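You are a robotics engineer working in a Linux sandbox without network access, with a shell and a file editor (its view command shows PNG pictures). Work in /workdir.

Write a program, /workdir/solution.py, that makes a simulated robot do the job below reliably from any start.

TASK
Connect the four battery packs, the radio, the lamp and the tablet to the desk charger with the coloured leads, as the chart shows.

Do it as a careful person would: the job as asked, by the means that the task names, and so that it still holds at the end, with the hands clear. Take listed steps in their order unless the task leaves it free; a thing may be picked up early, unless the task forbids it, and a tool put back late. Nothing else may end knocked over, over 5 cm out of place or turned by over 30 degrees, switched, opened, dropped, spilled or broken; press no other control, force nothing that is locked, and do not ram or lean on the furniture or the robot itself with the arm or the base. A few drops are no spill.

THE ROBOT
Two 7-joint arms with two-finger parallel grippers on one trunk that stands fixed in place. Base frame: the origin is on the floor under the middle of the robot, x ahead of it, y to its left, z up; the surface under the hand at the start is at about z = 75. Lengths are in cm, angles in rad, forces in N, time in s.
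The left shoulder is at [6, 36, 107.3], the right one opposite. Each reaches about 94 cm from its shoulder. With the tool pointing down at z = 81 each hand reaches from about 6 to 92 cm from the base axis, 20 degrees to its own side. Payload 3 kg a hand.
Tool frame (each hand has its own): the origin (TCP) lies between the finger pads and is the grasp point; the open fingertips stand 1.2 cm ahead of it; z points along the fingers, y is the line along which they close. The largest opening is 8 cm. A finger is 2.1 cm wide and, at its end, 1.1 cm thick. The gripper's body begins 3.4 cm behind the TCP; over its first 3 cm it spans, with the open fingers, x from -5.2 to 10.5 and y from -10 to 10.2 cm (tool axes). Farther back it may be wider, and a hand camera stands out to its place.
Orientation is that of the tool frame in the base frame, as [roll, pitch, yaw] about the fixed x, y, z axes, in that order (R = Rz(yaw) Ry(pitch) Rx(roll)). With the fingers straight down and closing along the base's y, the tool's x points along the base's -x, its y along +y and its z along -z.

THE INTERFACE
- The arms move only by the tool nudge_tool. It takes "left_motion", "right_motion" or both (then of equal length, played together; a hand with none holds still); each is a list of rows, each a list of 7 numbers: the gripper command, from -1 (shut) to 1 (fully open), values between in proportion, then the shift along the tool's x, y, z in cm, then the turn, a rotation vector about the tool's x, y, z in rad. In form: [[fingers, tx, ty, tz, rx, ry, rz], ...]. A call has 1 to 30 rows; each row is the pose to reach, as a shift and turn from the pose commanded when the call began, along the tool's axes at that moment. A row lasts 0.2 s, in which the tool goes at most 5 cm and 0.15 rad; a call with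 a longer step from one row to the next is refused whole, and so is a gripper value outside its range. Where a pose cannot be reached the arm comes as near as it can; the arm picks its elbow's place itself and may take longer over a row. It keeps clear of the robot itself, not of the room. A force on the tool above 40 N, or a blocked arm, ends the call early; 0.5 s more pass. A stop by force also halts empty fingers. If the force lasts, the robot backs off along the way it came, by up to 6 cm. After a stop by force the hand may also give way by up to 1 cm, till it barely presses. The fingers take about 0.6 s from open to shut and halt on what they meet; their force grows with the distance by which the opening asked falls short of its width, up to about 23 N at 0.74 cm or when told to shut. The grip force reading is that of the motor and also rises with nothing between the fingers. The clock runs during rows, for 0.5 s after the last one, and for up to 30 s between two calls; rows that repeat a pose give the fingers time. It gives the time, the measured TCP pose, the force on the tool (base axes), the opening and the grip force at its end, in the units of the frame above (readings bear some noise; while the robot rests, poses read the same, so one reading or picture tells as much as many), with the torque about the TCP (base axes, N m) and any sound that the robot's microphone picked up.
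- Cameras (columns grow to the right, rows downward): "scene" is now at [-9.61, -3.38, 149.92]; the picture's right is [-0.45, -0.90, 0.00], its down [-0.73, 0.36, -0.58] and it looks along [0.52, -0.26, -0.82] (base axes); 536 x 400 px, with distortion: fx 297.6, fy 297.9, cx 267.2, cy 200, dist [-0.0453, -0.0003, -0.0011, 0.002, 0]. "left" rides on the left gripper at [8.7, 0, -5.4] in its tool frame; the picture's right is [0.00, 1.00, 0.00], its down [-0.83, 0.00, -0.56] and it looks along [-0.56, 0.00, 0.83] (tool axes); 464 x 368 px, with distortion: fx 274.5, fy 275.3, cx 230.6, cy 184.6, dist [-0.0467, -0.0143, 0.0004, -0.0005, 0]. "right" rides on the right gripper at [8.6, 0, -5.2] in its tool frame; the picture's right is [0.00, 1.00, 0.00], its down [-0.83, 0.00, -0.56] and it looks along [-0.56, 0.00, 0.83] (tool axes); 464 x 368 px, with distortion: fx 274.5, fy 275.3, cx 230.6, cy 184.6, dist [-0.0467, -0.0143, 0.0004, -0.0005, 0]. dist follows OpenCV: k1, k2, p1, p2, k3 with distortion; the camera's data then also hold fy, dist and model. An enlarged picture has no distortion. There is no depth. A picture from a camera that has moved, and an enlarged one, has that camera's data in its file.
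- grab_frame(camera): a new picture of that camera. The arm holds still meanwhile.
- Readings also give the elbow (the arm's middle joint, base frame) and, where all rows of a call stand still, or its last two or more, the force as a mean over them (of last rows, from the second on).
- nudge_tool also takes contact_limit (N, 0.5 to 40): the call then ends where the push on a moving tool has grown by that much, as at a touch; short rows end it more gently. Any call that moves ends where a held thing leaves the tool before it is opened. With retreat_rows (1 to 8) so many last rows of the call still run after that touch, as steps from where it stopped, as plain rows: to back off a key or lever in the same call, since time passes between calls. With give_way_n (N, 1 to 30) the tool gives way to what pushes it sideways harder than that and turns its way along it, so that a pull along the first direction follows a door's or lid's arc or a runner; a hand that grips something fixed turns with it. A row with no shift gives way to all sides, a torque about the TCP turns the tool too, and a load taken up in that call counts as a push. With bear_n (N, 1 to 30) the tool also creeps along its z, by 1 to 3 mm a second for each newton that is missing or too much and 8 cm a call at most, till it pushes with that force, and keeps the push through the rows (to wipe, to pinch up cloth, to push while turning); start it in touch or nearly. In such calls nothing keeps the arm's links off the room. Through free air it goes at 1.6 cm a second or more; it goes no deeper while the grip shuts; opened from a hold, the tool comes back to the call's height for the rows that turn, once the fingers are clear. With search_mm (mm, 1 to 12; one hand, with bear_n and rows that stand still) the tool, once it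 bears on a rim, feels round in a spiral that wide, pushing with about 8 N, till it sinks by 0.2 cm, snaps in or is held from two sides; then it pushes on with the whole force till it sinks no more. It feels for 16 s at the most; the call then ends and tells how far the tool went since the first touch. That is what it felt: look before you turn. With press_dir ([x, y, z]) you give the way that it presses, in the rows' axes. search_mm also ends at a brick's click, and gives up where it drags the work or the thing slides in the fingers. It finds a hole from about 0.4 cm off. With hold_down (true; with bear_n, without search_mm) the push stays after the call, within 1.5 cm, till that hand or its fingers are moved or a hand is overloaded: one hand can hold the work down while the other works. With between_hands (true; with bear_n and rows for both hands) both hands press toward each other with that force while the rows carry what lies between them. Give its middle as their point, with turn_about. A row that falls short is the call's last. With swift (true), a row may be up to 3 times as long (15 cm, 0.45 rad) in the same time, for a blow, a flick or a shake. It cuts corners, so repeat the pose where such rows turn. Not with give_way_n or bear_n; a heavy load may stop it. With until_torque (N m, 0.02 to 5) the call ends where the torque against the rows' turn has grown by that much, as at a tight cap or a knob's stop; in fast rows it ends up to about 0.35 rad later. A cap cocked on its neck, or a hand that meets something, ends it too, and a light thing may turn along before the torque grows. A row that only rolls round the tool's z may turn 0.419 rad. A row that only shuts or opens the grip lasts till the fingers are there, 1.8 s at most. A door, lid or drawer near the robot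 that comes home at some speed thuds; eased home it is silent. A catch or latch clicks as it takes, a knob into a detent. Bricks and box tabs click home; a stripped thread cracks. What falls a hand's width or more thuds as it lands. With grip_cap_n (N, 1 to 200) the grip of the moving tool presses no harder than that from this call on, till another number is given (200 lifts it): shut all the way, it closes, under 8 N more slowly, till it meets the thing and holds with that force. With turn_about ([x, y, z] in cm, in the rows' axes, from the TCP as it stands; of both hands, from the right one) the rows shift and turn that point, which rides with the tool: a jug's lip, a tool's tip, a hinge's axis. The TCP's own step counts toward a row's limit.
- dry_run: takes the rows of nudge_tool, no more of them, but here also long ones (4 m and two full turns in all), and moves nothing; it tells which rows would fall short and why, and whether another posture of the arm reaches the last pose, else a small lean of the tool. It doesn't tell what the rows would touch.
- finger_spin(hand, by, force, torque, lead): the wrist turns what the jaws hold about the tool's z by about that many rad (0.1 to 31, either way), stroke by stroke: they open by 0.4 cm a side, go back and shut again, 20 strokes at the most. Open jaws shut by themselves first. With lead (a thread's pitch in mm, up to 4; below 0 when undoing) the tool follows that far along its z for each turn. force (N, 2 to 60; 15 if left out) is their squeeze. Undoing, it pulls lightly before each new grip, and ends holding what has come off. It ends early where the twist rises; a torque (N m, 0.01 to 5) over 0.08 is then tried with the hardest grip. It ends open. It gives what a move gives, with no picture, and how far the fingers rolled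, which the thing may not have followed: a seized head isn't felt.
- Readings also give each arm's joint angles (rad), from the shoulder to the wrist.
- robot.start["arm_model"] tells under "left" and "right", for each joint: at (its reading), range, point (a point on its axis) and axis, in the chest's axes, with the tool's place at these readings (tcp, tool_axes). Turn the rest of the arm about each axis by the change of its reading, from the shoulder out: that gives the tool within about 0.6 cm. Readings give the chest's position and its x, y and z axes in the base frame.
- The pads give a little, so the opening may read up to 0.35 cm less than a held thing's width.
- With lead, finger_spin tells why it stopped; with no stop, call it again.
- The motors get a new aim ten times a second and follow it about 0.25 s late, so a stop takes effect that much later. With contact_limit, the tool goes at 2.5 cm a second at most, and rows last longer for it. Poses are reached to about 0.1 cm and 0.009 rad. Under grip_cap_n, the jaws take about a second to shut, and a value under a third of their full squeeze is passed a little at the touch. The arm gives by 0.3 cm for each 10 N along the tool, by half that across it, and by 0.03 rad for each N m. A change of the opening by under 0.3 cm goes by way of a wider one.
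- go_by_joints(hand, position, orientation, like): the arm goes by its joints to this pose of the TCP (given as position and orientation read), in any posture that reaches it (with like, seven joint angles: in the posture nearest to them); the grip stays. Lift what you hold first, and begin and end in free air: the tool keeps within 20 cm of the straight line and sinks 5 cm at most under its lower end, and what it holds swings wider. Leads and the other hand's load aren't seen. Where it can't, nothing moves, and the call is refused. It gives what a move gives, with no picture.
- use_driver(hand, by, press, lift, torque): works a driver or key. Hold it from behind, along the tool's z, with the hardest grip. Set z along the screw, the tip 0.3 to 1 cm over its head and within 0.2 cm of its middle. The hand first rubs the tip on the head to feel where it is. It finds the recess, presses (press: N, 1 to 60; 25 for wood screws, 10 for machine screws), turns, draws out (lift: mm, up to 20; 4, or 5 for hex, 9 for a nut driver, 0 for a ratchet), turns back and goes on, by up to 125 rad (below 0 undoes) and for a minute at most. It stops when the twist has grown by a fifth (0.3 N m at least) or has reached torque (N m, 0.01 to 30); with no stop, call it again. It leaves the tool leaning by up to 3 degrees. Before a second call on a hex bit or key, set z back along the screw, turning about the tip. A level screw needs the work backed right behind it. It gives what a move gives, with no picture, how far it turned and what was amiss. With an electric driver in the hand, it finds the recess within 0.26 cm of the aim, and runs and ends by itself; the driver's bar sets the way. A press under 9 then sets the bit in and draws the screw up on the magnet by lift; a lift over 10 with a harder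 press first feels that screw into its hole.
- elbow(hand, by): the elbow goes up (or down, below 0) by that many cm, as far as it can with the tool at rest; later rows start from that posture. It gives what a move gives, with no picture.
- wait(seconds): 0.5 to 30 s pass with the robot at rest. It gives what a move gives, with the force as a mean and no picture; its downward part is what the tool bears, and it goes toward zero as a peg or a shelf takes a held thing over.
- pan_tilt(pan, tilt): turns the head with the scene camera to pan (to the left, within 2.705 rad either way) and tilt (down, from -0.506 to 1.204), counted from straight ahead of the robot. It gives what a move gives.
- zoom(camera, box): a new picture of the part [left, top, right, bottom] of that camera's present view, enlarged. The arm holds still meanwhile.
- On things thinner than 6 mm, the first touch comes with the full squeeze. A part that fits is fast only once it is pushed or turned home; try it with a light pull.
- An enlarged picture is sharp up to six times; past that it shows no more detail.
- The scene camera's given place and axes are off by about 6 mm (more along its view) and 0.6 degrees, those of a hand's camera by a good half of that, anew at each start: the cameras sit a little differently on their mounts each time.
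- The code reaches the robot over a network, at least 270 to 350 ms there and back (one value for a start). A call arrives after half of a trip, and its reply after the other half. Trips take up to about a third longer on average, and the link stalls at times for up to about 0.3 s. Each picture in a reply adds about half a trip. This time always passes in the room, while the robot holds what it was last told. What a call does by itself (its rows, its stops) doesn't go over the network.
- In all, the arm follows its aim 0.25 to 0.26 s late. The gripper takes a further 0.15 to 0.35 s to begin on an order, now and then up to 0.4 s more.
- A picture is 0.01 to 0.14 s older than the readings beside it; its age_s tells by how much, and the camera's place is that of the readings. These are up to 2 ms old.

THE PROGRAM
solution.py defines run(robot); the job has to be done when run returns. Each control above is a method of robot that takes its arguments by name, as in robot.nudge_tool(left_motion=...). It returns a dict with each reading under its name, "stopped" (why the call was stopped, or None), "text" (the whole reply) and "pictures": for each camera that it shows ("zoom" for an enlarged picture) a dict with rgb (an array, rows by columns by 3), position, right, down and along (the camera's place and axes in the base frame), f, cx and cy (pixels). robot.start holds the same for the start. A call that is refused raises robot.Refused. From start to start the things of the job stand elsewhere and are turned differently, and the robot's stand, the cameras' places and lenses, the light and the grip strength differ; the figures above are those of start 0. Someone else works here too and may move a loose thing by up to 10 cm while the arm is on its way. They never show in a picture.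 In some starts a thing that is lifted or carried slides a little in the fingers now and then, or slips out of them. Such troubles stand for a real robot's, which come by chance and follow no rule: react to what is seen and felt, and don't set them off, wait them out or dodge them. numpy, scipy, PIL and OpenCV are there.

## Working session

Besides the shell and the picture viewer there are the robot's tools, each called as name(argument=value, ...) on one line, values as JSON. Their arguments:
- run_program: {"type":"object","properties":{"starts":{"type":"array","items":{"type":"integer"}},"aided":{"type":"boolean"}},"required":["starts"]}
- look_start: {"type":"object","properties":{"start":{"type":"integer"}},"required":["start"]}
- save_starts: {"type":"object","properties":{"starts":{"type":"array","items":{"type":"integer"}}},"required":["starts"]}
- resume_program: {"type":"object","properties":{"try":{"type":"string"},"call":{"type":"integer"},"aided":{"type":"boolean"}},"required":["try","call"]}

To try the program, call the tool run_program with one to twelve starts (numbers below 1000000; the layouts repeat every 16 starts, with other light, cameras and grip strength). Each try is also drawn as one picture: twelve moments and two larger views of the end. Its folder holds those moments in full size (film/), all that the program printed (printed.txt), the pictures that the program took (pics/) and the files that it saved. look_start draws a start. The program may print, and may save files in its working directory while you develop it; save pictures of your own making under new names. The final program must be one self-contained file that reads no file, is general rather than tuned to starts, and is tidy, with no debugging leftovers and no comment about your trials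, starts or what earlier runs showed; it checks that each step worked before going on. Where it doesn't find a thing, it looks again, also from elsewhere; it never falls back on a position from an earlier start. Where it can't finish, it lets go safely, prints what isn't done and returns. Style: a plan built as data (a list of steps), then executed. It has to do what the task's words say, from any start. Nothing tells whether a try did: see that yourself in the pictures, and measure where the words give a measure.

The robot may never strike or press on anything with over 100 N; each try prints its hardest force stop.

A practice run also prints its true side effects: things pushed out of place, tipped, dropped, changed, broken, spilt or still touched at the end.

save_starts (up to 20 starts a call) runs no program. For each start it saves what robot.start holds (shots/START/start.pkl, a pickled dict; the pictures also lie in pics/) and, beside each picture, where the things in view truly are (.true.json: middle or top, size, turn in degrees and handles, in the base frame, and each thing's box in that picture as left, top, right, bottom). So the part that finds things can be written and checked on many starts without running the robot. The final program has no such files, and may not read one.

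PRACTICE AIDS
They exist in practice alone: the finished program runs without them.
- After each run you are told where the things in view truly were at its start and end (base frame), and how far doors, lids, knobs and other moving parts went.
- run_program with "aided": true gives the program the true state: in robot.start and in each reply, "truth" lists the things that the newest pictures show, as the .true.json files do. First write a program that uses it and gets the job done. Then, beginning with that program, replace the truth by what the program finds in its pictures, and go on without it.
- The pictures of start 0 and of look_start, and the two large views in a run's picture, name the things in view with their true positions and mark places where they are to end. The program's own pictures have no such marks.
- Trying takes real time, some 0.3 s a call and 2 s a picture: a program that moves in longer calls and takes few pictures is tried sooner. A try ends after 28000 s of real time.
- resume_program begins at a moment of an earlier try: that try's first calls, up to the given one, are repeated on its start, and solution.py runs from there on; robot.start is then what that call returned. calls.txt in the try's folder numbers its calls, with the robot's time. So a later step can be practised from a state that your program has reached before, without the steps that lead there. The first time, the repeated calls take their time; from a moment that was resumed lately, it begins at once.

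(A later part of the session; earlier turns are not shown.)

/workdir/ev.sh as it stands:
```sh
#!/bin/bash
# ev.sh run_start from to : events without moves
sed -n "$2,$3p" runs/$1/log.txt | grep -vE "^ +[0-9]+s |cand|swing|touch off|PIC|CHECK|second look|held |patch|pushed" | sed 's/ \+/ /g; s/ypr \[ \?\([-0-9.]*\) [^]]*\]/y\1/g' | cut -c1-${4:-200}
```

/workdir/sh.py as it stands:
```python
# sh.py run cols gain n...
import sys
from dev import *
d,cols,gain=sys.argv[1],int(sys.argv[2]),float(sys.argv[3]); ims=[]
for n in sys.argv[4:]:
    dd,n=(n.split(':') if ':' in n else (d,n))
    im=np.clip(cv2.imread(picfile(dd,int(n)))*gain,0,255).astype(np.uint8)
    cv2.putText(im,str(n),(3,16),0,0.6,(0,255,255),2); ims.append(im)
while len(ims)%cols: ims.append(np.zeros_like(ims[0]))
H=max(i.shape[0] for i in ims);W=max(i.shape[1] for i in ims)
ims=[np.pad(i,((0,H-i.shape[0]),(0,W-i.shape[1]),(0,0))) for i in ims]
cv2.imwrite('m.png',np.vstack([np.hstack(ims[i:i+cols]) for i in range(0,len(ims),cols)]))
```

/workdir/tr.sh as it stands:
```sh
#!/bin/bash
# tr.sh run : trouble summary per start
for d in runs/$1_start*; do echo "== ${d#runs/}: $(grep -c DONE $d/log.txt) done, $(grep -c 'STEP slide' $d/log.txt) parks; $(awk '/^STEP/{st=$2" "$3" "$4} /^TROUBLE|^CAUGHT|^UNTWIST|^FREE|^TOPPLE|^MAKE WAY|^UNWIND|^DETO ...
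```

run_program(starts=[287,303,319,335])

```text
start 287: the program ran to its end; ended at 1219 s after 500 calls; force stops 0; side effects: none; picture: runs/038_start287/film.png
truly, at the start (base frame, cm): yellow charging lead middle [50.8, 4.6, 75.2]; yellow barrel plug middle [63.0, 6.4, 75.5], turned -92.0 degrees; yellow barrel plug middle [62.8, 1.6, 75.5], turned -92.0 degrees; black charging lead middle [47.0, -8.7, 75.4]; black barrel plug middle [57.9, -2.8, 75.6], turned -70.0 degrees; black barrel plug middle [59.1, -7.2, 75.6], turned -71.0 degrees; red charging lead middle [52.8, -8.5, 75.2]; red barrel plug middle [64.2, -13.2, 75.5], turned -125.0 degrees; red barrel plug middle [61.5, -17.1, 75.5], turned -123.0 degrees; blue charging lead middle [47.7, -24.4, 75.2]; blue barrel plug middle [59.6, -21.3, 75.5], turned -86.0 degrees; blue barrel plug middle [59.9, -26.1, 75.5], turned -86.0 degrees; green charging lead middle [44.4, -33.8, 75.3]; green flat plug middle [56.9, -33.6, 75.4], turned -96.0 degrees; green small plug middle [55.4, -38.2, 75.5], turned -101.0 degrees; orange charging lead middle [51.9, -33.5, 75.4]
truly, at the end (base frame, cm): yellow charging lead middle [54.9, -8.1, 76.8]; yellow barrel plug middle [65.3, -15.3, 78.6], turned -90.0 degrees; yellow barrel plug middle [65.3, -1.5, 78.6], turned -90.0 degrees; black charging lead middle [53.9, -1.7, 76.4]; black barrel plug middle [65.3, 5.3, 78.6], turned -90.0 degrees; black barrel plug middle [65.3, -9.5, 78.6], turned -90.0 degrees; red charging lead middle [60.3, -5.7, 77.0]; red barrel plug middle [65.3, 2.0, 78.5], turned -92.0 degrees; red barrel plug middle [65.3, -18.2, 78.6], turned -90.0 degrees; blue charging lead middle [56.3, -1.9, 77.2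]; blue barrel plug middle [65.3, -12.4, 78.6], turned -90.0 degrees; blue barrel plug middle [65.3, 8.7, 78.6], turned -90.0 degrees; green charging lead middle [56.0, -41.5, 76.7]; green flat plug middle [65.3, -27.9, 78.6], turned -90.0 degrees; green small plug middle [65.2, -55.7, 78.6], turned -90.0 degrees; orange charging lead middle [55.2, -34.1, 76.5]
All leads are connected.

start 303: the program ran to its end; ended at 1524 s after 606 calls; force stops 0; side effects: none; picture: runs/038_start303/film.png
truly, at the start (base frame, cm): yellow charging lead middle [50.8, 4.6, 75.2]; yellow barrel plug middle [63.0, 6.4, 75.5], turned -92.0 degrees; yellow barrel plug middle [62.8, 1.6, 75.5], turned -92.0 degrees; black charging lead middle [47.0, -8.7, 75.4]; black barrel plug middle [57.9, -2.8, 75.6], turned -70.0 degrees; black barrel plug middle [59.1, -7.2, 75.6], turned -71.0 degrees; red charging lead middle [52.8, -8.5, 75.2]; red barrel plug middle [64.2, -13.2, 75.5], turned -125.0 degrees; red barrel plug middle [61.5, -17.1, 75.5], turned -123.0 degrees; blue charging lead middle [47.7, -24.4, 75.2]; blue barrel plug middle [59.6, -21.3, 75.5], turned -86.0 degrees; blue barrel plug middle [59.9, -26.1, 75.5], turned -86.0 degrees; green charging lead middle [44.4, -33.8, 75.3]; green flat plug middle [56.9, -33.6, 75.4], turned -96.0 degrees; green small plug middle [55.4, -38.2, 75.5], turned -101.0 degrees; orange charging lead middle [51.9, -33.5, 75.4]
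truly, at the end (base frame, cm): yellow charging lead middle [54.6, -7.1, 76.8]; yellow barrel plug middle [65.3, -15.3, 78.6], turned -90.0 degrees; yellow barrel plug middle [65.3, -1.5, 78.6], turned -90.0 degrees; black charging lead middle [53.9, -2.0, 76.5]; black barrel plug middle [65.3, 5.3, 78.6], turned -90.0 degrees; black barrel plug middle [65.3, -9.5, 78.6], turned -90.0 degrees; red charging lead middle [56.7, -6.5, 77.8]; red barrel plug middle [65.3, 1.9, 78.6], turned -90.0 degrees; red barrel plug middle [65.3, -18.2, 78.6], turned -90.0 degrees; blue charging lead middle [55.3, -2.6, 77.8]; blue barrel plug middle [65.3, -12.4, 78.6], turned -90.0 degrees; blue barrel plug middle [65.3, 8.7, 78.6], turned -90.0 degrees; green charging lead middle [55.9, -41.7, 76.7]; green flat plug middle [65.3, -27.9, 78.6], turned -89.0 degrees; green small plug middle [65.2, -55.7, 78.6], turned -91.0 degrees; orange charging lead middle [55.3, -33.8, 76.4]
All leads are connected.

start 319: the program ran to its end; ended at 3202 s after 1260 calls; force stops 3, the hardest at 40 N; side effects: none; picture: runs/038_start319/film.png
truly, at the start (base frame, cm): yellow charging lead middle [50.8, 4.6, 75.2]; yellow barrel plug middle [63.0, 6.4, 75.5], turned -92.0 degrees; yellow barrel plug middle [62.8, 1.6, 75.5], turned -92.0 degrees; black charging lead middle [47.0, -8.7, 75.4]; black barrel plug middle [57.9, -2.8, 75.6], turned -70.0 degrees; black barrel plug middle [59.1, -7.2, 75.6], turned -71.0 degrees; red charging lead middle [52.8, -8.5, 75.2]; red barrel plug middle [64.2, -13.2, 75.5], turned -125.0 degrees; red barrel plug middle [61.5, -17.1, 75.5], turned -123.0 degrees; blue charging lead middle [47.7, -24.4, 75.2]; blue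 barrel plug middle [59.6, -21.3, 75.5], turned -86.0 degrees; blue barrel plug middle [59.9, -26.1, 75.5], turned -86.0 degrees; green charging lead middle [44.4, -33.8, 75.3]; green flat plug middle [56.9, -33.6, 75.4], turned -96.0 degrees; green small plug middle [55.4, -38.2, 75.5], turned -101.0 degrees; orange charging lead middle [51.9, -33.5, 75.4]
truly, at the end (base frame, cm): yellow charging lead middle [59.4, -13.5, 77.4]; yellow barrel plug middle [65.3, -1.5, 78.6], turned 6.0 degrees; yellow barrel plug middle [65.3, -15.3, 78.6], turned 91.0 degrees; black charging lead middle [60.5, -1.6, 78.0]; black barrel plug middle [64.7, 8.9, 76.4], turned -2.0 degrees; black barrel plug middle [65.3, 5.3, 78.6], turned -77.0 degrees; red charging lead middle [54.7, -8.5, 76.3]; red barrel plug middle [65.3, 1.9, 78.6], turned -90.0 degrees; red barrel plug middle [65.3, -18.2, 78.6], turned -90.0 degrees; blue charging lead middle [56.6, 0.4, 78.7]; blue barrel plug middle [65.3, -12.4, 78.5], turned -90.0 degrees; blue barrel plug middle [65.1, 8.7, 78.7], turned 90.0 degrees; green charging lead middle [55.9, -40.7, 76.5]; green flat plug middle [65.3, -27.9, 78.6], turned -90.0 degrees; green small plug middle [65.1, -55.3, 78.6], turned -103.0 degrees; orange charging lead middle [55.4, -34.4, 76.4]
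port 1: its cable is out of the hand's reach
port 1: its cable is out of the hand's reach
port 1: its cable is out of the hand's reach
port 1: its cable is out of the hand's reach
port 1: its cable is out of the hand's reach
port 1: its cable is out of the hand's reach

start 335: the program ran to its end; ended at 1756 s after 725 calls; force stops 0; side effects: none; picture: runs/038_start335/film.png
truly, at the start (base frame, cm): yellow charging lead middle [50.8, 4.6, 75.2]; yellow barrel plug middle [63.0, 6.4, 75.5], turned -92.0 degrees; yellow barrel plug middle [62.8, 1.6, 75.5], turned -92.0 degrees; black charging lead middle [47.0, -8.7, 75.4]; black barrel plug middle [57.9, -2.8, 75.6], turned -70.0 degrees; black barrel plug middle [59.1, -7.2, 75.6], turned -71.0 degrees; red charging lead middle [52.8, -8.5, 75.2]; red barrel plug middle [64.2, -13.2, 75.5], turned -125.0 degrees; red barrel plug middle [61.5, -17.1, 75.5], turned -123.0 degrees; blue charging lead middle [47.7, -24.4, 75.2]; blue barrel plug middle [59.6, -21.3, 75.5], turned -86.0 degrees; blue barrel plug middle [59.9, -26.1, 75.5], turned -86.0 degrees; green charging lead middle [44.4, -33.8, 75.3]; green flat plug middle [56.9, -33.6, 75.4], turned -96.0 degrees; green small plug middle [55.4, -38.2, 75.5], turned -101.0 degrees; orange charging lead middle [51.9, -33.5, 75.4]
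truly, at the end (base frame, cm): yellow charging lead middle [54.8, -7.4, 76.7]; yellow barrel plug middle [65.3, -15.3, 78.6], turned -90.0 degrees; yellow barrel plug middle [65.3, -1.5, 78.6], turned -90.0 degrees; black charging lead middle [53.9, -2.2, 76.4]; black barrel plug middle [65.3, 5.3, 78.6], turned -90.0 degrees; black barrel plug middle [65.3, -9.5, 78.5], turned -89.0 degrees; red charging lead middle [58.4, -6.2, 77.4]; red barrel plug middle [65.3, 1.9, 78.6], turned -89.0 degrees; red barrel plug middle [65.3, -18.2, 78.6], turned -90.0 degrees; blue charging lead middle [55.7, -2.2, 77.6]; blue barrel plug middle [65.3, -12.4, 78.6], turned -90.0 degrees; blue barrel plug middle [65.3, 8.7, 78.5], turned -90.0 degrees; green charging lead middle [57.7, -40.5, 77.7]; green flat plug middle [65.3, -27.9, 78.6], turned 90.0 degrees; green small plug middle [65.2, -55.6, 78.5], turned 88.0 degrees; orange charging lead middle [55.5, -35.0, 76.6]
All leads are connected.
```

```bash
cd /workdir; ./tr.sh 038 230 | head -60; grep -n "^ORDER\|^PARK\|^PLAN" runs/038_start*/log.txt | cut -c1-260 | sed 's/runs.038_start//; s/.log.txt//' | head -24
```

```text
== 038_start287: 14 done, 6 parks; 
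== 038_start303: 14 done, 10 parks; 
   621 deliver pack 4: its plug is entangled with; 
   924 deliver lamp orange: MAKE WAY port C 4.2; 
   943 slide_back port C: FREE; 
   1000 deliver port B: MAKE WAY tablet 2.4; 
   1009 slide_back tablet green: its plug is entangled with; its plug is entangled with; FREE; 
== 038_start319: 15 done, 28 parks; 
   562 deliver port 1: plug lies out of hand's re; in drag its cable is out o; plug lies out of hand's re; in drag its cable is out o; plug lies out of hand's re; in drag its cable is out o; plug lies out of hand's re; in drag its
   915 deliver pack 2: plug lies out of hand's re; in drag fingers don't hold; plug lies out of hand's re; FREE; plug needs a better grip; MAKE WAY port 2 3.5; 
   1174 deliver port 4: MAKE WAY port 2 3.3; 
   1215 deliver pack 3: something is under fingers; MAKE WAY port 2 3.7; 
   1290 slide_back port 2: FREE; 
   1423 deliver port 3: its plug wasn't found; MAKE WAY pack 1 10.5; 
   1654 deliver lamp orange: MAKE WAY port C 2.2; 
   1678 slide_back port C: MAKE WAY tablet 1.5; 
   1688 slide_back tablet green: its plug is entangled with; 
   1793 deliver radio purple: MAKE WAY tablet 2.9; 
   1813 slide_back tablet green: fingers don't hold it alon; 
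   1929 deliver port B: its plug wasn't found; 
   2113 deliver port 2: FREE; 
   2165 deliver pack 1: its plug is entangled with; 
   2289 slide_back port 1: its plug is entangled with; POP; plug lies out of hand's re; in drag its cable is out o; plug lies out of hand's re; in drag its cable is out o; GAVE UP Step(action=<funct; POP; OUT pack 1; OUT port 2; 
   2623 slide_back port 2: something is under fingers; something is under fingers; in drag fingers don't hold; FREE; 
   2744 slide_back pack 1: FREE; 
   2776 slide_back port 1: plug lies out of hand's re; in drag its cable is out o; plug lies out of hand's re; in drag its cable is out o; plug lies out of hand's re; in drag its cable is out o; GAVE UP Step(action=<funct; 
   2924 deliver port 1: plug lies out of hand's re; in drag its cable is out o; plug lies out of hand's re; in drag its cable is out o; plug lies out of hand's re; in drag its cable is out o; plug lies out of hand's re; in drag it
   3258 slide_back port 1: plug lies out of hand's re; in drag its cable is out o; plug lies out of hand's re; in drag its cable is out o; plug lies out of hand's re; in drag its cable is out o; GAVE UP Step(action=<funct; 
   3459 deliver port 1: plug lies out of hand's re; in drag its cable is out o; plug lies out of hand's re; in drag its cable is out o; plug lies out of hand's re; in drag its cable is out o; plug lies out of hand's re; in drag it
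== 038_start335: 14 done, 10 parks; 
   958 deliver lamp orange: MAKE WAY port C 5.0; 
   976 slide_back port C: FREE; 
   1033 deliver radio purple: MAKE WAY tablet 2.0; 
   1040 slide_back tablet green: its plug is entangled with; its plug is entangled with; FREE; 
   1167 deliver port C: FREE; 
   1213 deliver tablet green: UNTWIST; plug stands on its side; UNTWIST; plug stands on its side; plug needs a better grip; plug needs a better grip; 
287:111:ORDER ('black', 'red', 'yellow', 'blue', 'orange', 'purple', 'green') 17.0 {('black', 'red'): 0.4}
287:112:PARK [('tablet', 'green', 8.0), ('port C', 'green', 12.5), ('pack 1', 'blue', 3.9), ('pack 4', 'yellow', 17.7), ('port 3', 'yellow', 13.1), ('pack 3', 'red', 8.5)]
287:338:ORDER ('black', 'red', 'yellow', 'blue', 'orange', 'purple', 'green') 3.9 {('black', 'red'): 2.8}
287:390:PLAN ['pack 2', 'port 1', 'port 4', 'pack 3', 'pack 4', 'port 3', 'port 2', 'pack 1', 'port A', 'lamp', 'radio', 'port B', 'port C', 'tablet']
303:110:ORDER ('black', 'red', 'yellow', 'blue', 'orange', 'purple', 'green') 16.9 {}
303:111:PARK [('tablet', 'green', 8.0), ('port C', 'green', 12.5), ('pack 1', 'blue', 3.9), ('pack 4', 'yellow', 17.7), ('port 3', 'yellow', 13.1), ('pack 3', 'red', 8.4)]
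303:331:ORDER ('black', 'red', 'yellow', 'blue', 'orange', 'purple', 'green') 6.1 {('black', 'red'): 1.4, ('orange', 'green'): 2.5}
303:383:PLAN ['pack 2', 'port 1', 'port 4', 'pack 3', 'pack 4', 'port 3', 'port 2', 'pack 1', 'port A', 'lamp', 'port B', 'radio', 'port C', 'tablet']
319:111:ORDER ('black', 'red', 'yellow', 'blue', 'orange', 'purple', 'green') 16.9 {('black', 'red'): 0.3}
319:112:PARK [('tablet', 'green', 8.0), ('port C', 'green', 12.5), ('port 2', 'blue', 3.8), ('pack 4', 'yellow', 17.7), ('port 3', 'yellow', 13.1), ('pack 3', 'red', 8.5)]
319:458:ORDER ('black', 'red', 'yellow', 'orange', 'purple', 'green', 'blue') 10.4 {('black', 'red'): 1.3, ('orange', 'green'): 1.8, ('green', 'blue'): 2.3}
319:510:PLAN ['port 1', 'pack 2', 'port 4', 'pack 3', 'pack 4', 'port 3', 'port A', 'lamp', 'radio', 'port B', 'port C', 'tablet', 'port 2', 'pack 1']
319:2272:ORDER ('black',) 0.0 {}
319:2273:PARK [('port 1', 'black', 6.6)]
319:2447:ORDER ('black',) 0.0 {}
319:2448:PLAN ['port 1']
319:2512:ORDER ('black', 'blue') 5.0 {('black', 'blue'): 1.2}
319:2513:PARK [('port 2', 'blue', 6.1), ('pack 1', 'blue', 20.1), ('port 1', 'black', 15.1)]
319:2894:ORDER ('black', 'blue') 1.0 {}
319:2904:PLAN ['port 1', 'port 2', 'pack 1']
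319:3244:ORDER ('black',) 0.0 {}
319:3245:PARK [('port 1', 'black', 17.3)]
319:3445:ORDER ('black',) 0.0 {}
319:3446:PLAN ['port 1']
```

```bash
cd /workdir && ./ev.sh 038_start319 180 960 150 | grep -v "grasp .* cable\|ENDS" | cut -c1-200 | head -75; grep -n "PIC" runs/038_start319/log.txt | awk -F: '$1>180 && $1<1180' | tr -s ' ' | sed 's/ PIC //; s/ look//' | tr '\n' ' '
```

```text
 spot [ 50.97 -19.54 74.96] from [ 59.52 -21.3 75.51]
STEP slide_back pack 4 yellow misses 0
 found {'port 3': yellow round [64.1 6.38 75.49] y-0.02 m0.94, 'pack 4': yellow round [63.9 1.54 75.51] y-0.04 m0.95}
 grasp yellow round [63.9 1.54 75.51] y-0.04 m0.95 ([0.0, 0.2, 0.0, 2.05, 0.0, 1.2, 0.0], 0.1)
 grasp yellow round [63.91 1.55 75.48] y-0.04 m0.93 ([0.0, 0.2, 0.0, 2.05, 0.0, 1.2, 0.0], 0.1)
 spot [43.97 1.46 74.96] from [62.7 1.58 75.51]
STEP slide_back port 3 yellow misses 0
 found {'port 3': yellow round [63.18 6.05 75.49] y-0.41 m0.95}
 grasp yellow round [63.18 6.05 75.49] y-0.41 m0.95 ([0.0, 0.35, 0.0, 1.85, 0.0, 1.2, 0.0], 0.12)
 grasp yellow round [63.21 6.06 75.45] y-0.41 m0.92 ([0.0, 0.35, 0.0, 1.85, 0.0, 1.2, 0.0], 0.12)
 spot [58.47 10.96 74.96] from [62.08 6.53 75.48]
STEP slide_back pack 3 red misses 0
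 found {'port 4': red round [ 62.45 -17.79 75.48] y-0.58 m0.94, 'pack 3': red round [ 65.21 -13.86 75.48] y-0.59 m0.94}
 grasp red round [ 65.21 -13.86 75.48] y-0.59 m0.94 ([0.3, 0.48, 0.0, 2.3, 0.0, 1.2, -0.3], 1.35)
 grasp red round [ 65.19 -13.84 75.51] y-0.58 m0.94 ([0.3, 0.48, 0.0, 2.3, 0.0, 1.2, 0.0], 1.26)
 spot [43.47 -4.04 74.96] from [ 64.21 -13.19 75.47]
 found {'port 4': red round [48.89 -9.67 75.49] y-0.14 m0.93, 'pack 3': red round [45.54 -4.14 75.5 ] y-0.03 m0.94}
 found {'port A': orange flat [ 53.39 -22.42 75.44] y0.2 m0.92, 'lamp': orange small [ 62.96 -34.83 75.42] y0.2 m0.91}
 found {'port 3': yellow round [60.97 9.99 75.51] y0.15 m0.91}
 found {'port C': green flat [ 48.16 -25.08 75.45] y0.19 m0.92, 'tablet': green small [ 47.07 -38.83 75.41] y-0.45 m0.93}
 found {'port 2': blue round [ 55.56 -18.62 75.5 ] y-0.08 m0.93, 'pack 1': blue round [ 60.81 -26.14 75.51] y-0.02 m0.94}
 found {'port B': purple flat [ 52.65 -49.61 75.42] y-0.13 m0.95, 'radio': purple small [ 52.04 -54.36 75.41] y-0.12 m0.95}
 found {'port 1': black round [44.78 -1.36 75.64] y1.02 m0.76, 'pack 2': black round [46.43 -1.48 75.52] y1.1 m0.78}
 found {'port 4': red round [48.89 -9.59 75.48] y-0.12 m0.94, 'pack 3': red round [45.56 -4.15 75.49] y-0.03 m0.94}
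 found {'port A': orange flat [ 53.37 -22.39 75.42] y0.2 m0.96, 'lamp': orange small [ 63.08 -34.83 75.4 ] y0.18 m0.94}
 found {'port 3': yellow round [61. 10.02 75.5 ] y0.16 m0.94, 'pack 4': yellow round [34.47 -0. 75.5 ] y-2.13 m0.84}
 found {'port C': green flat [ 48.1 -24.99 75.44] y0.23 m0.95, 'tablet': green small [ 47.18 -38.97 75.41] y-0.43 m0.96}
 found {'port 2': blue round [ 55.57 -18.65 75.49] y-0.11 m0.96, 'pack 1': blue round [ 60.79 -26.07 75.49] y-0. m0.94}
 found {'port B': purple flat [ 52.69 -49.62 75.43] y-0.13 m0.96, 'radio': purple small [ 52.08 -54.34 75.42] y-0.13 m0.96}
 found {'port 1': black round [43.66 -2.42 75.73] y-3.13 m0.72, 'pack 2': black round [ 56.63 -64.23 75.55] y0.13 m0.71}
ORDER ('black', 'red', 'yellow', 'orange', 'purple', 'green', 'blue') 10.4 {('black', 'red'): 1.3, ('orange', 'green'): 1.8, ('green', 'blue'): 2.3}
 grasp black round [43.66 -2.42 75.73] y-3.13 m0.72 None
 grasp black round [ 55.7 -65.55 75.53] y-1.35 m0.00 None
 grasp black round [ 56.63 -64.23 75.55] y0.13 m0.71 None
 grasp black round [43.66 -2.42 75.82] y-3.13 m0.00 None
 grasp black round [ 56.63 -64.23 75.55] y0.13 m0.71 None
 grasp black round [43.66 -2.42 75.82] y-3.13 m0.00 None
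 grasp black round [43.66 -2.42 75.73] y-3.13 m0.72 None
 grasp black round [ 55.7 -65.55 75.53] y-1.35 m0.00 None
 grasp red round [48.89 -9.59 75.48] y-0.12 m0.94 ([0.0, 0.35, 0.0, 1.85, 0.0, 1.2, 0.3], 0.09)
 grasp red round [45.52 -3.84 75.48] y0.23 m0.00 ([0.6, 0.48, -0.15, 2.05, 0.0, 2.0, -0.6], 5.49)
 grasp red round [45.56 -4.15 75.49] y-0.03 m0.94 ([0.6, 0.35, -0.15, 2.3, 0.0, 2.0, -0.6], 7.04)
 grasp red round [48.87 -9.68 75.48] y-0.2 m0.00 ([0.0, 0.35, 0.0, 2.05, 0.0, 1.2, 0.0], 0.1)
 grasp red round [45.56 -4.15 75.49] y-0.03 m0.94 ([0.6, 0.35, -0.15, 2.3, 0.0, 2.0, -0.6], 7.04)
 grasp red round [48.89 -9.59 75.48] y-0.12 m0.00 ([0.0, 0.35, 0.0, 1.85, 0.0, 1.2, 0.3], 0.09)
 grasp red round [48.89 -9.59 75.48] y-0.12 m0.94 ([0.0, 0.35, 0.0, 1.85, 0.0, 1.2, 0.3], 0.09)
 grasp red round [45.56 -4.15 75.48] y-0.03 m0.00 ([0.6, 0.35, -0.15, 2.3, 0.0, 2.0, -0.6], 7.37)
 grasp yellow round [61. 10.02 75.5 ] y0.16 m0.94 ([0.0, 0.35, 0.0, 1.85, 0.0, 1.2, 0.0], 0.0)
 grasp yellow round [35.62 -0.07 75.49] y-1.13 m0.00 ([-0.45, 0.2, -0.15, 2.3, 0.0, 1.2, 0.0], 3.13)
 grasp yellow round [34.47 -0. 75.5 ] y-2.13 m0.84 ([0.0, 0.35, 0.0, 2.05, 0.0, 1.2, 0.0], 0.33)
 grasp yellow round [60.98 10.1 75.5 ] y0.23 m0.00 ([0.0, 0.35, 0.0, 1.85, 0.0, 1.2, 0.0], 0.0)
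 grasp yellow round [34.47 -0. 75.5 ] y-2.13 m0.84 ([0.0, 0.35, 0.0, 2.05, 0.0, 1.2, 0.0], 0.33)
 grasp yellow round [60.48 10.82 75.5 ] y0.98 m0.00 ([-0.15, 0.48, 0.15, 1.85, 0.0, 1.2, 0.3], 4.2)
 grasp yellow round [61. 10.02 75.5 ] y0.16 m0.94 ([0.0, 0.35, 0.0, 1.85, 0.0, 1.2, 0.0], 0.0)
 grasp yellow round [34.47 -0. 75.49] y-2.13 m0.00 ([0.0, 0.48, 0.0, 2.05, 0.0, 1.2, 0.0], 0.38)
 grasp orange flat [ 53.37 -22.39 75.42] y0.2 m0.96 ([0.0, 0.35, 0.0, 1.85, 0.0, 1.2, 0.0], 0.0)
 grasp orange small [ 63.1 -35.07 75.41] y-0.02 m0.00 ([-0.15, 0.55, 0.0, 2.05, 0.0, 1.2, -0.3], 1.26)
 grasp orange small [ 63.08 -34.83 75.4 ] y0.18 m0.94 ([-0.3, 0.55, 0.0, 2.05, 0.0, 1.2, 0.0], 1.77)
 grasp orange flat [ 52.94 -21.71 75.41] y0.92 m0.00 ([0.0, 0.48, 0.0, 1.85, 0.0, 1.2, -0.3], 0.76)
 grasp purple flat [ 52.69 -49.62 75.43] y-0.13 m0.96 ([0.0, 0.35, 0.0, 1.85, 0.0, 1.2, 0.0], 0.0)
 grasp purple small [ 51.36 -55.26 75.41] y-1.19 m0.00 ([0.15, 0.48, 0.15, 1.0, 0.0, 1.2, 0.0], 5.95)
 grasp purple small [ 52.08 -54.34 75.42] y-0.13 m0.96 ([0.0, 0.48, 0.0, 1.85, 0.0, 1.2, 0.0], 0.39)
 grasp purple flat [ 52.65 -49.8 75.43] y-0.28 m0.00 ([0.0, 0.35, 0.0, 1.85, 0.0, 1.2, 0.0], 0.02)
 grasp green flat [ 48.1 -24.99 75.44] y0.23 m0.95 ([0.0, 0.48, -0.08, 1.85, 0.0, 1.2, -0.3], 1.63)
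 grasp green small [ 47.17 -39. 75.41] y-0.45 m0.00 ([0.0, 0.55, 0.0, 2.05, 0.0, 1.2, 0.0], 1.65)
 grasp green small [ 47.18 -38.97 75.41] y-0.43 m0.96 ([0.0, 0.55, 0.0, 2.05, 0.0, 1.2, -0.3], 1.61)
 grasp green flat [ 47.32 -24.16 75.44] y1.27 m0.00 ([0.0, 0.2, -0.08, 2.3, 0.0, 2.0, -0.6], 3.54)
 grasp blue round [ 55.57 -18.65 75.49] y-0.11 m0.96 ([0.0, 0.35, 0.0, 2.3, 0.0, 1.2, 0.0], 0.31)
 grasp blue round [ 60.76 -26.34 75.49] y-0.22 m0.00 ([0.0, 0.35, 0.0, 2.05, 0.0, 1.2, 0.0], 0.12)
 grasp blue round [ 60.79 -26.07 75.49] y-0. m0.94 ([0.0, 0.35, 0.0, 1.85, 0.0, 1.2, 0.3], 0.12)
 grasp blue round [ 54.94 -19.58 75.5 ] y-1.08 m0.00 ([0.15, 0.48, 0.0, 1.0, 0.45, 1.2, 0.3], 4.25)
 grasp blue round [ 60.79 -26.07 75.49] y-0. m0.94 ([0.0, 0.35, 0.0, 1.85, 0.0, 1.2, 0.3], 0.12)
 grasp blue round [ 55.57 -18.65 75.5 ] y-0.11 m0.00 ([0.0, 0.35, 0.0, 2.3, 0.0, 1.2, 0.0], 0.3)
 grasp blue round [ 55.57 -18.65 75.49] y-0.11 m0.96 ([0.0, 0.35, 0.0, 2.3, 0.0, 1.2, 0.0], 0.31)
 grasp blue round [ 59.85 -27.24 75.49] y-1.35 m0.00 ([0.45, 0.2, -0.15, 2.3, 0.0, 2.0, -0.6], 4.8)
189:23 197:24 215:25 225:26 243:27 256:28 276:29 289:30 311:31 332:32 342:33 360:34 371:35 376:36 394:37 416:38 438:39 512:40 534:41 537:42 542:43 547:44 554:45 564:46 606:47 615:48 657:49 667:50 709:51 719:52 761:53 771:54 813:55 822:56 864:57 883:58 886:59 892:60 898:61 905:62 917:63 943:64 958:65 986:66 997:67 1017:68 1032:69 1040:70 1052:71 1066:72 1090:73 1098:74 1119:75 1127:76 1139:77 1153:78 1177:79 
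```

```bash
cd /workdir && python sh.py 038_start319 4 1.2 26 27 29 30 31 32 38 39 46 47 62 63 >/dev/null; sed -n 560,570p runs/038_start319/log.txt | cut -c1-200
```

```text
    grasp black round [ 35.25 -64.53  75.51] ypr [ 3.13 -0.01  0.11] m0.68 None
    grasp black round [ 35.25 -64.53  75.51] ypr [ 3.13 -0.01  0.11] m0.68 None
TROUBLE the plug lies out of the hand's reach
    454s reach [ 43.41 -53.23  97.76] [ 0.    0.   -0.25] err [ 0.1  -0.09  0.07] F [0.7, -0.5, -0.6] w 8.02 q [1.5, 0.5, -1.9, 2.4, 0.4, 1.1, -0.7]  
    PIC 46 look
    grasp black cable [ 41.67 -63.94  75.16] ypr [0.03 0.   0.  ] m0.00 None
    grasp black cable [ 42.67 -63.95  75.16] ypr [0.02 0.   0.  ] m0.00 None
    grasp black cable [ 43.67 -63.95  75.16] ypr [0.02 0.   0.  ] m0.00 None
    grasp black cable [ 45.07 -63.95  75.16] ypr [0.02 0.   0.  ] m0.00 None
    grasp black cable [ 45.87 -63.95  75.16] ypr [0.02 0.   0.  ] m0.00 None
    grasp black cable [ 46.87 -63.95  75.16] ypr [0.02 0.   0.  ] m0.00 None
```

View /workdir/m.png

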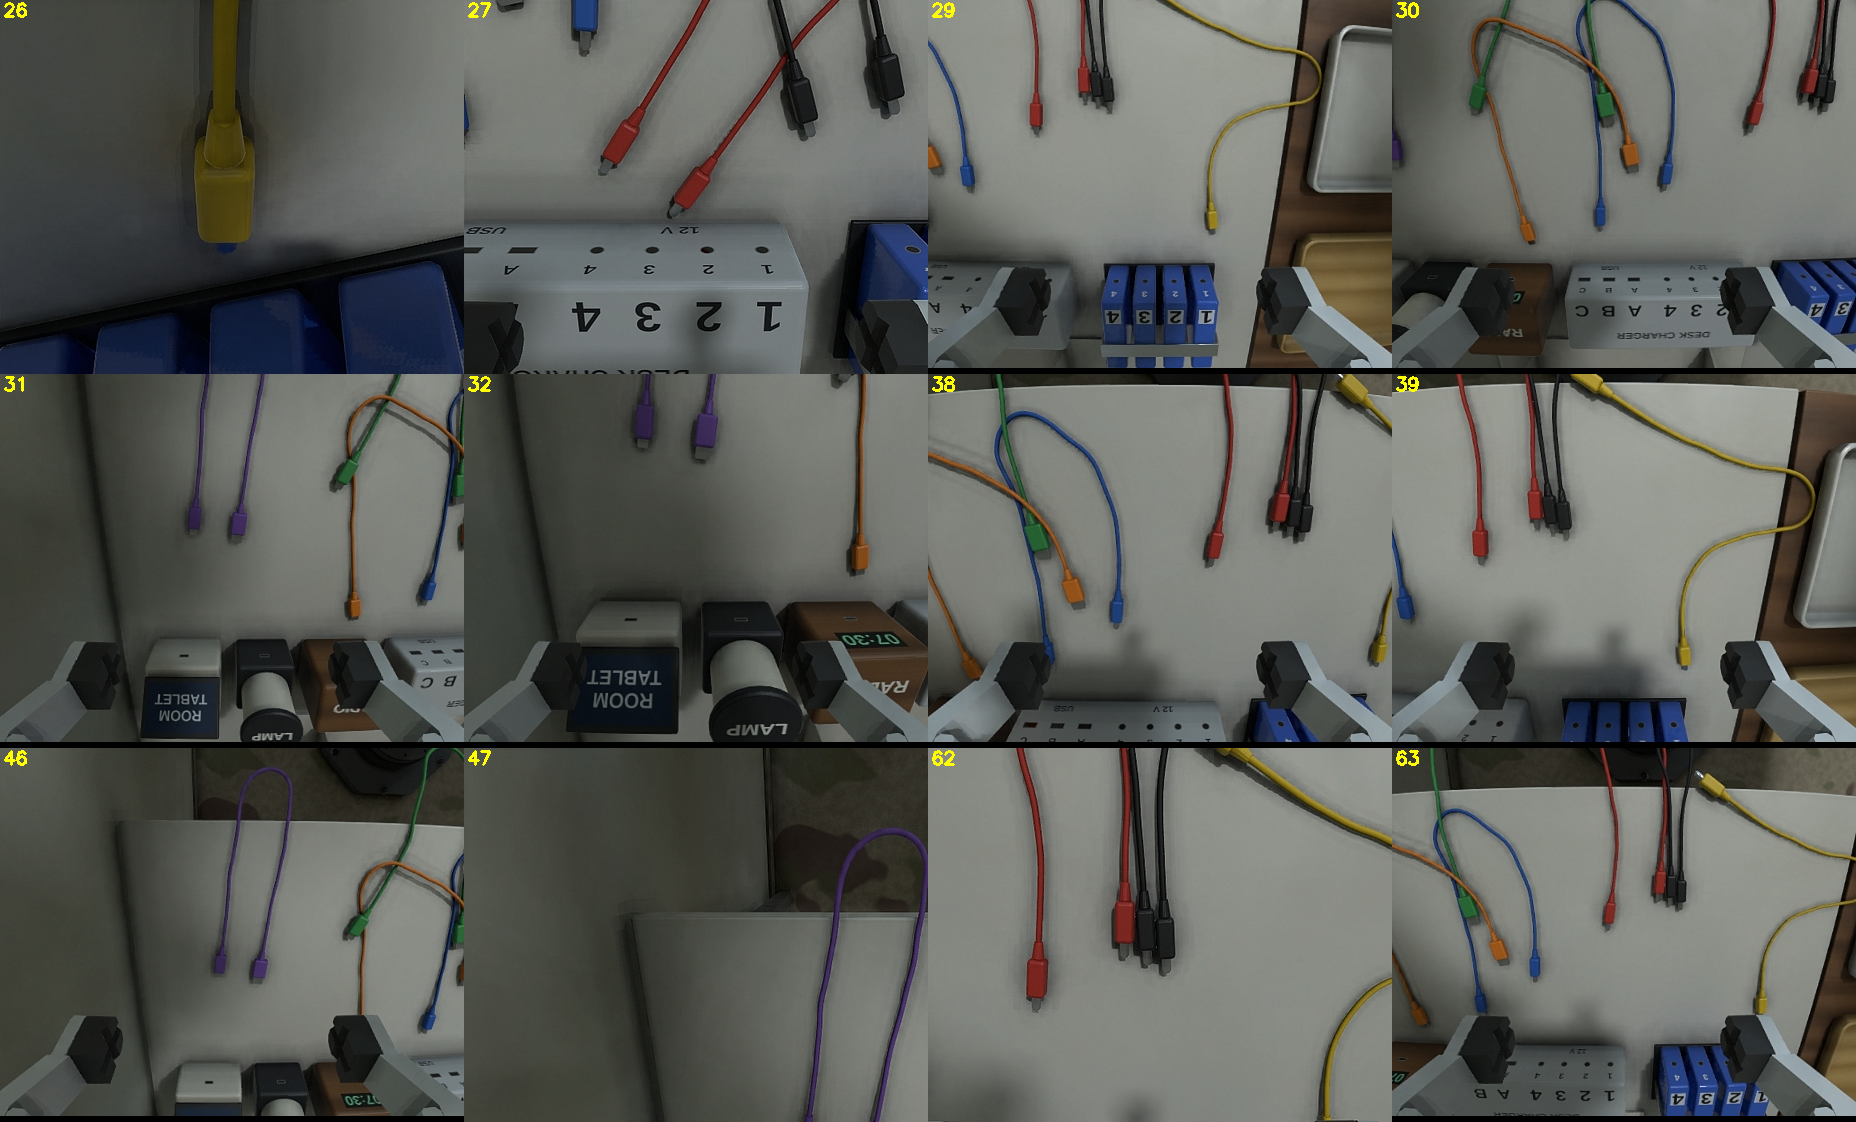

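```bash
cd /workdir && grep -n "PIC" runs/038_start319/log.txt | awk -F: '$1>960' | tr -s ' ' | sed 's/ PIC //; s/ look//' | tr '\n' ' ' | cut -c1-1700; echo; grep -n "found {.*black" runs/038_start319/log.txt | sed 's/ \+/ /g; s/ypr \[ \?\([-0-9.]*\) [^]]*\]/y\1/g' | awk -F: '$1>900' | cut -c1-140 | head -32;  grep -B3 -A12 "PIC 62 " runs/038_start319/log.txt | grep cand | cut -c1-150
```

```text
986:66 997:67 1017:68 1032:69 1040:70 1052:71 1066:72 1090:73 1098:74 1119:75 1127:76 1139:77 1153:78 1177:79 1185:80 1203:81 1209:82 1220:83 1226:84 1237:85 1251:86 1270:87 1281:88 1311:89 1316:90 1320:91 1322:92 1325:93 1331:94 1342:95 1359:96 1378:97 1383:98 1385:99 1388:100 1390:101 1392:102 1398:103 1407:104 1409:105 1411:106 1417:107 1425:108 1442:109 1448:110 1454:111 1457:112 1464:113 1475:114 1492:115 1511:116 1517:117 1538:118 1543:119 1546:120 1552:121 1557:122 1564:123 1576:124 1593:125 1610:126 1618:127 1629:128 1643:129 1657:130 1664:131 1683:132 1690:133 1723:134 1731:135 1748:136 1756:137 1768:138 1782:139 1796:140 1804:141 1818:142 1825:143 1832:144 1834:145 1839:146 1844:147 1850:148 1867:149 1872:150 1878:151 1884:152 1887:153 1889:154 1895:155 1901:156 1907:157 1909:158 1911:159 1916:160 1923:161 1931:162 1955:163 1967:164 1978:165 1996:166 2004:167 2011:168 2023:169 2037:170 2045:171 2052:172 2061:173 2072:174 2087:175 2093:176 2103:177 2123:178 2138:179 2143:180 2149:181 2155:182 2161:183 2167:184 2202:185 2208:186 2220:187 2238:188 2244:189 2249:190 2254:191 2258:192 2262:193 2264:194 2266:195 2276:196 2283:197 2291:198 2325:199 2337:200 2360:201 2372:202 2395:203 2401:204 2404:205 2407:206 2411:207 2414:208 2419:209 2425:210 2430:211 2435:212 2441:213 2450:214 2456:215 2459:216 2463:217 2468:218 2471:219 2475:220 2480:221 2484:222 2488:223 2494:224 2501:225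 2516:226 2523:227 2530:228 2536:229 2542:230 2549:231 2554:232 2560:233 2566:234 2572:235 2578:236 2584:237 2590:238 2596:239 2603:240 2610:241 2618:242 2628:243 2640:244 2653:245 2688:246 2696:247 2723:248 2735:249 2766:250 2778:251 2801:252 2813:253 2836:254 2848:255 2871:256 2881:257 2889:258

903: found {'port 1': black round [41.53 -2.68 75.54] y-3.12 m0.78, 'pack 2': black round [46.46 -2.07 75.68] y0.17 m0.74}
910: found {'port 1': black round [43.69 -1.49 75.6 ] y1.81 m0.75, 'pack 2': black round [45.8 -1.18 75.63] y1.53 m0.76}
948: found {'pack 2': black round [46.48 -1.77 75.63] y0.04 m0.77}
991: found {'port 1': black round [43.08 3.92 75.7 ] y0.19 m0.85, 'pack 2': black round [42.15 1.35 75.59] y-0.48 m0.87}
1037: found {'port 1': black round [52.76 4.82 75.52] y0.07 m0.90, 'pack 2': black round [50.93 7.39 75.54] y-0.01 m0.86}
2271: found {'port 1': black round [54.37 2. 75.52] y0.61 m0.77}
2281: found {'port 1': black round [64.48 9.38 75.53] y0.46 m0.84}
2288: found {'port 1': black round [64.65 10.02 75.55] y0.61 m0.87}
2330: found {'port 1': black round [64.83 10.19 75.52] y1.68 m0.83}
2365: found {'port 1': black round [64.78 10.11 75.53] y1.69 m0.80}
2446: found {'port 1': black round [64.84 10.2 75.52] y1.7 m0.85}
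2511: found {'port 1': black round [65.03 9.5 75.51] y1.8 m0.74}
2771: found {'port 1': black round [64.86 9.68 75.58] y1.5 m0.77}
2806: found {'port 1': black round [64.87 9.65 75.58] y1.49 m0.76}
2841: found {'port 1': black round [64.72 10.09 75.59] y1.57 m0.75}
2893: found {'port 1': black round [64.9 10.27 75.51] y1.66 m0.89}
2919: found {'port 1': black round [64.72 10.14 75.57] y1.6 m0.77}
2954: found {'port 1': black round [64.74 10.13 75.58] y1.6 m0.77}
2989: found {'port 1': black round [64.72 10.15 75.58] y1.6 m0.78}
3024: found {'port 1': black round [64.71 9.38 75.56] y1.74 m0.75}
3059: found {'port 1': black round [64.71 10.13 75.58] y1.59 m0.77}
3094: found {'port 1': black round [64.71 9.39 75.54] y1.74 m0.76}
3243: found {'port 1': black round [65.36 9.99 75.53] y1.57 m0.66}
3253: found {'port 1': black round [65.42 8.64 75.5 ] y1.32 m0.73}
3301: found {'port 1': black round [65.4 8.69 75.5 ] y1.32 m0.74}
3350: found {'port 1': black round [65.36 8.65 75.51] y1.35 m0.75}
3444: found {'port 1': black round [65.23 9. 75.52] y1.42 m0.80}
3454: found {'port 1': black round [65.3 8.51 75.5 ] y1.37 m0.75}
3501: found {'port 1': black round [65.36 8.78 75.51] y1.33 m0.75}
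3550: found {'port 1': black round [65.42 8.69 75.5 ] y1.33 m0.75}
3599: found {'port 1': black round [65.32 8.62 75.5 ] y1.36 m0.74}
3648: found {'port 1': black round [65.35 8.73 75.5 ] y1.34 m0.75}
      cand 1.05 [black round [46.56 -1.71 75.6 ] ypr [0.45 0.05 0.14] m0.69]
      cand 1.3 [black round [46.44 -1.72 75.63] ypr [0.46 0.03 0.17] m0.64]
      cand 1.12 [black round [43.68 -1.56 75.58] ypr [ 2.22 -0.02  0.19] m0.68]
      cand 1.06 [black round [46.25 -2.51 75.64] ypr [0.14 0.02 0.15] m0.64]
      cand 1.02 [black round [45.89 -1.24 75.58] ypr [1.26 0.03 0.16] m0.69]
```

```bash
cd /workdir && python sh.py 038_start319 4 1.5 71 73 78 108 116 196 198 201 213 251 252 258 >/dev/null
```

```text
(no output)
```

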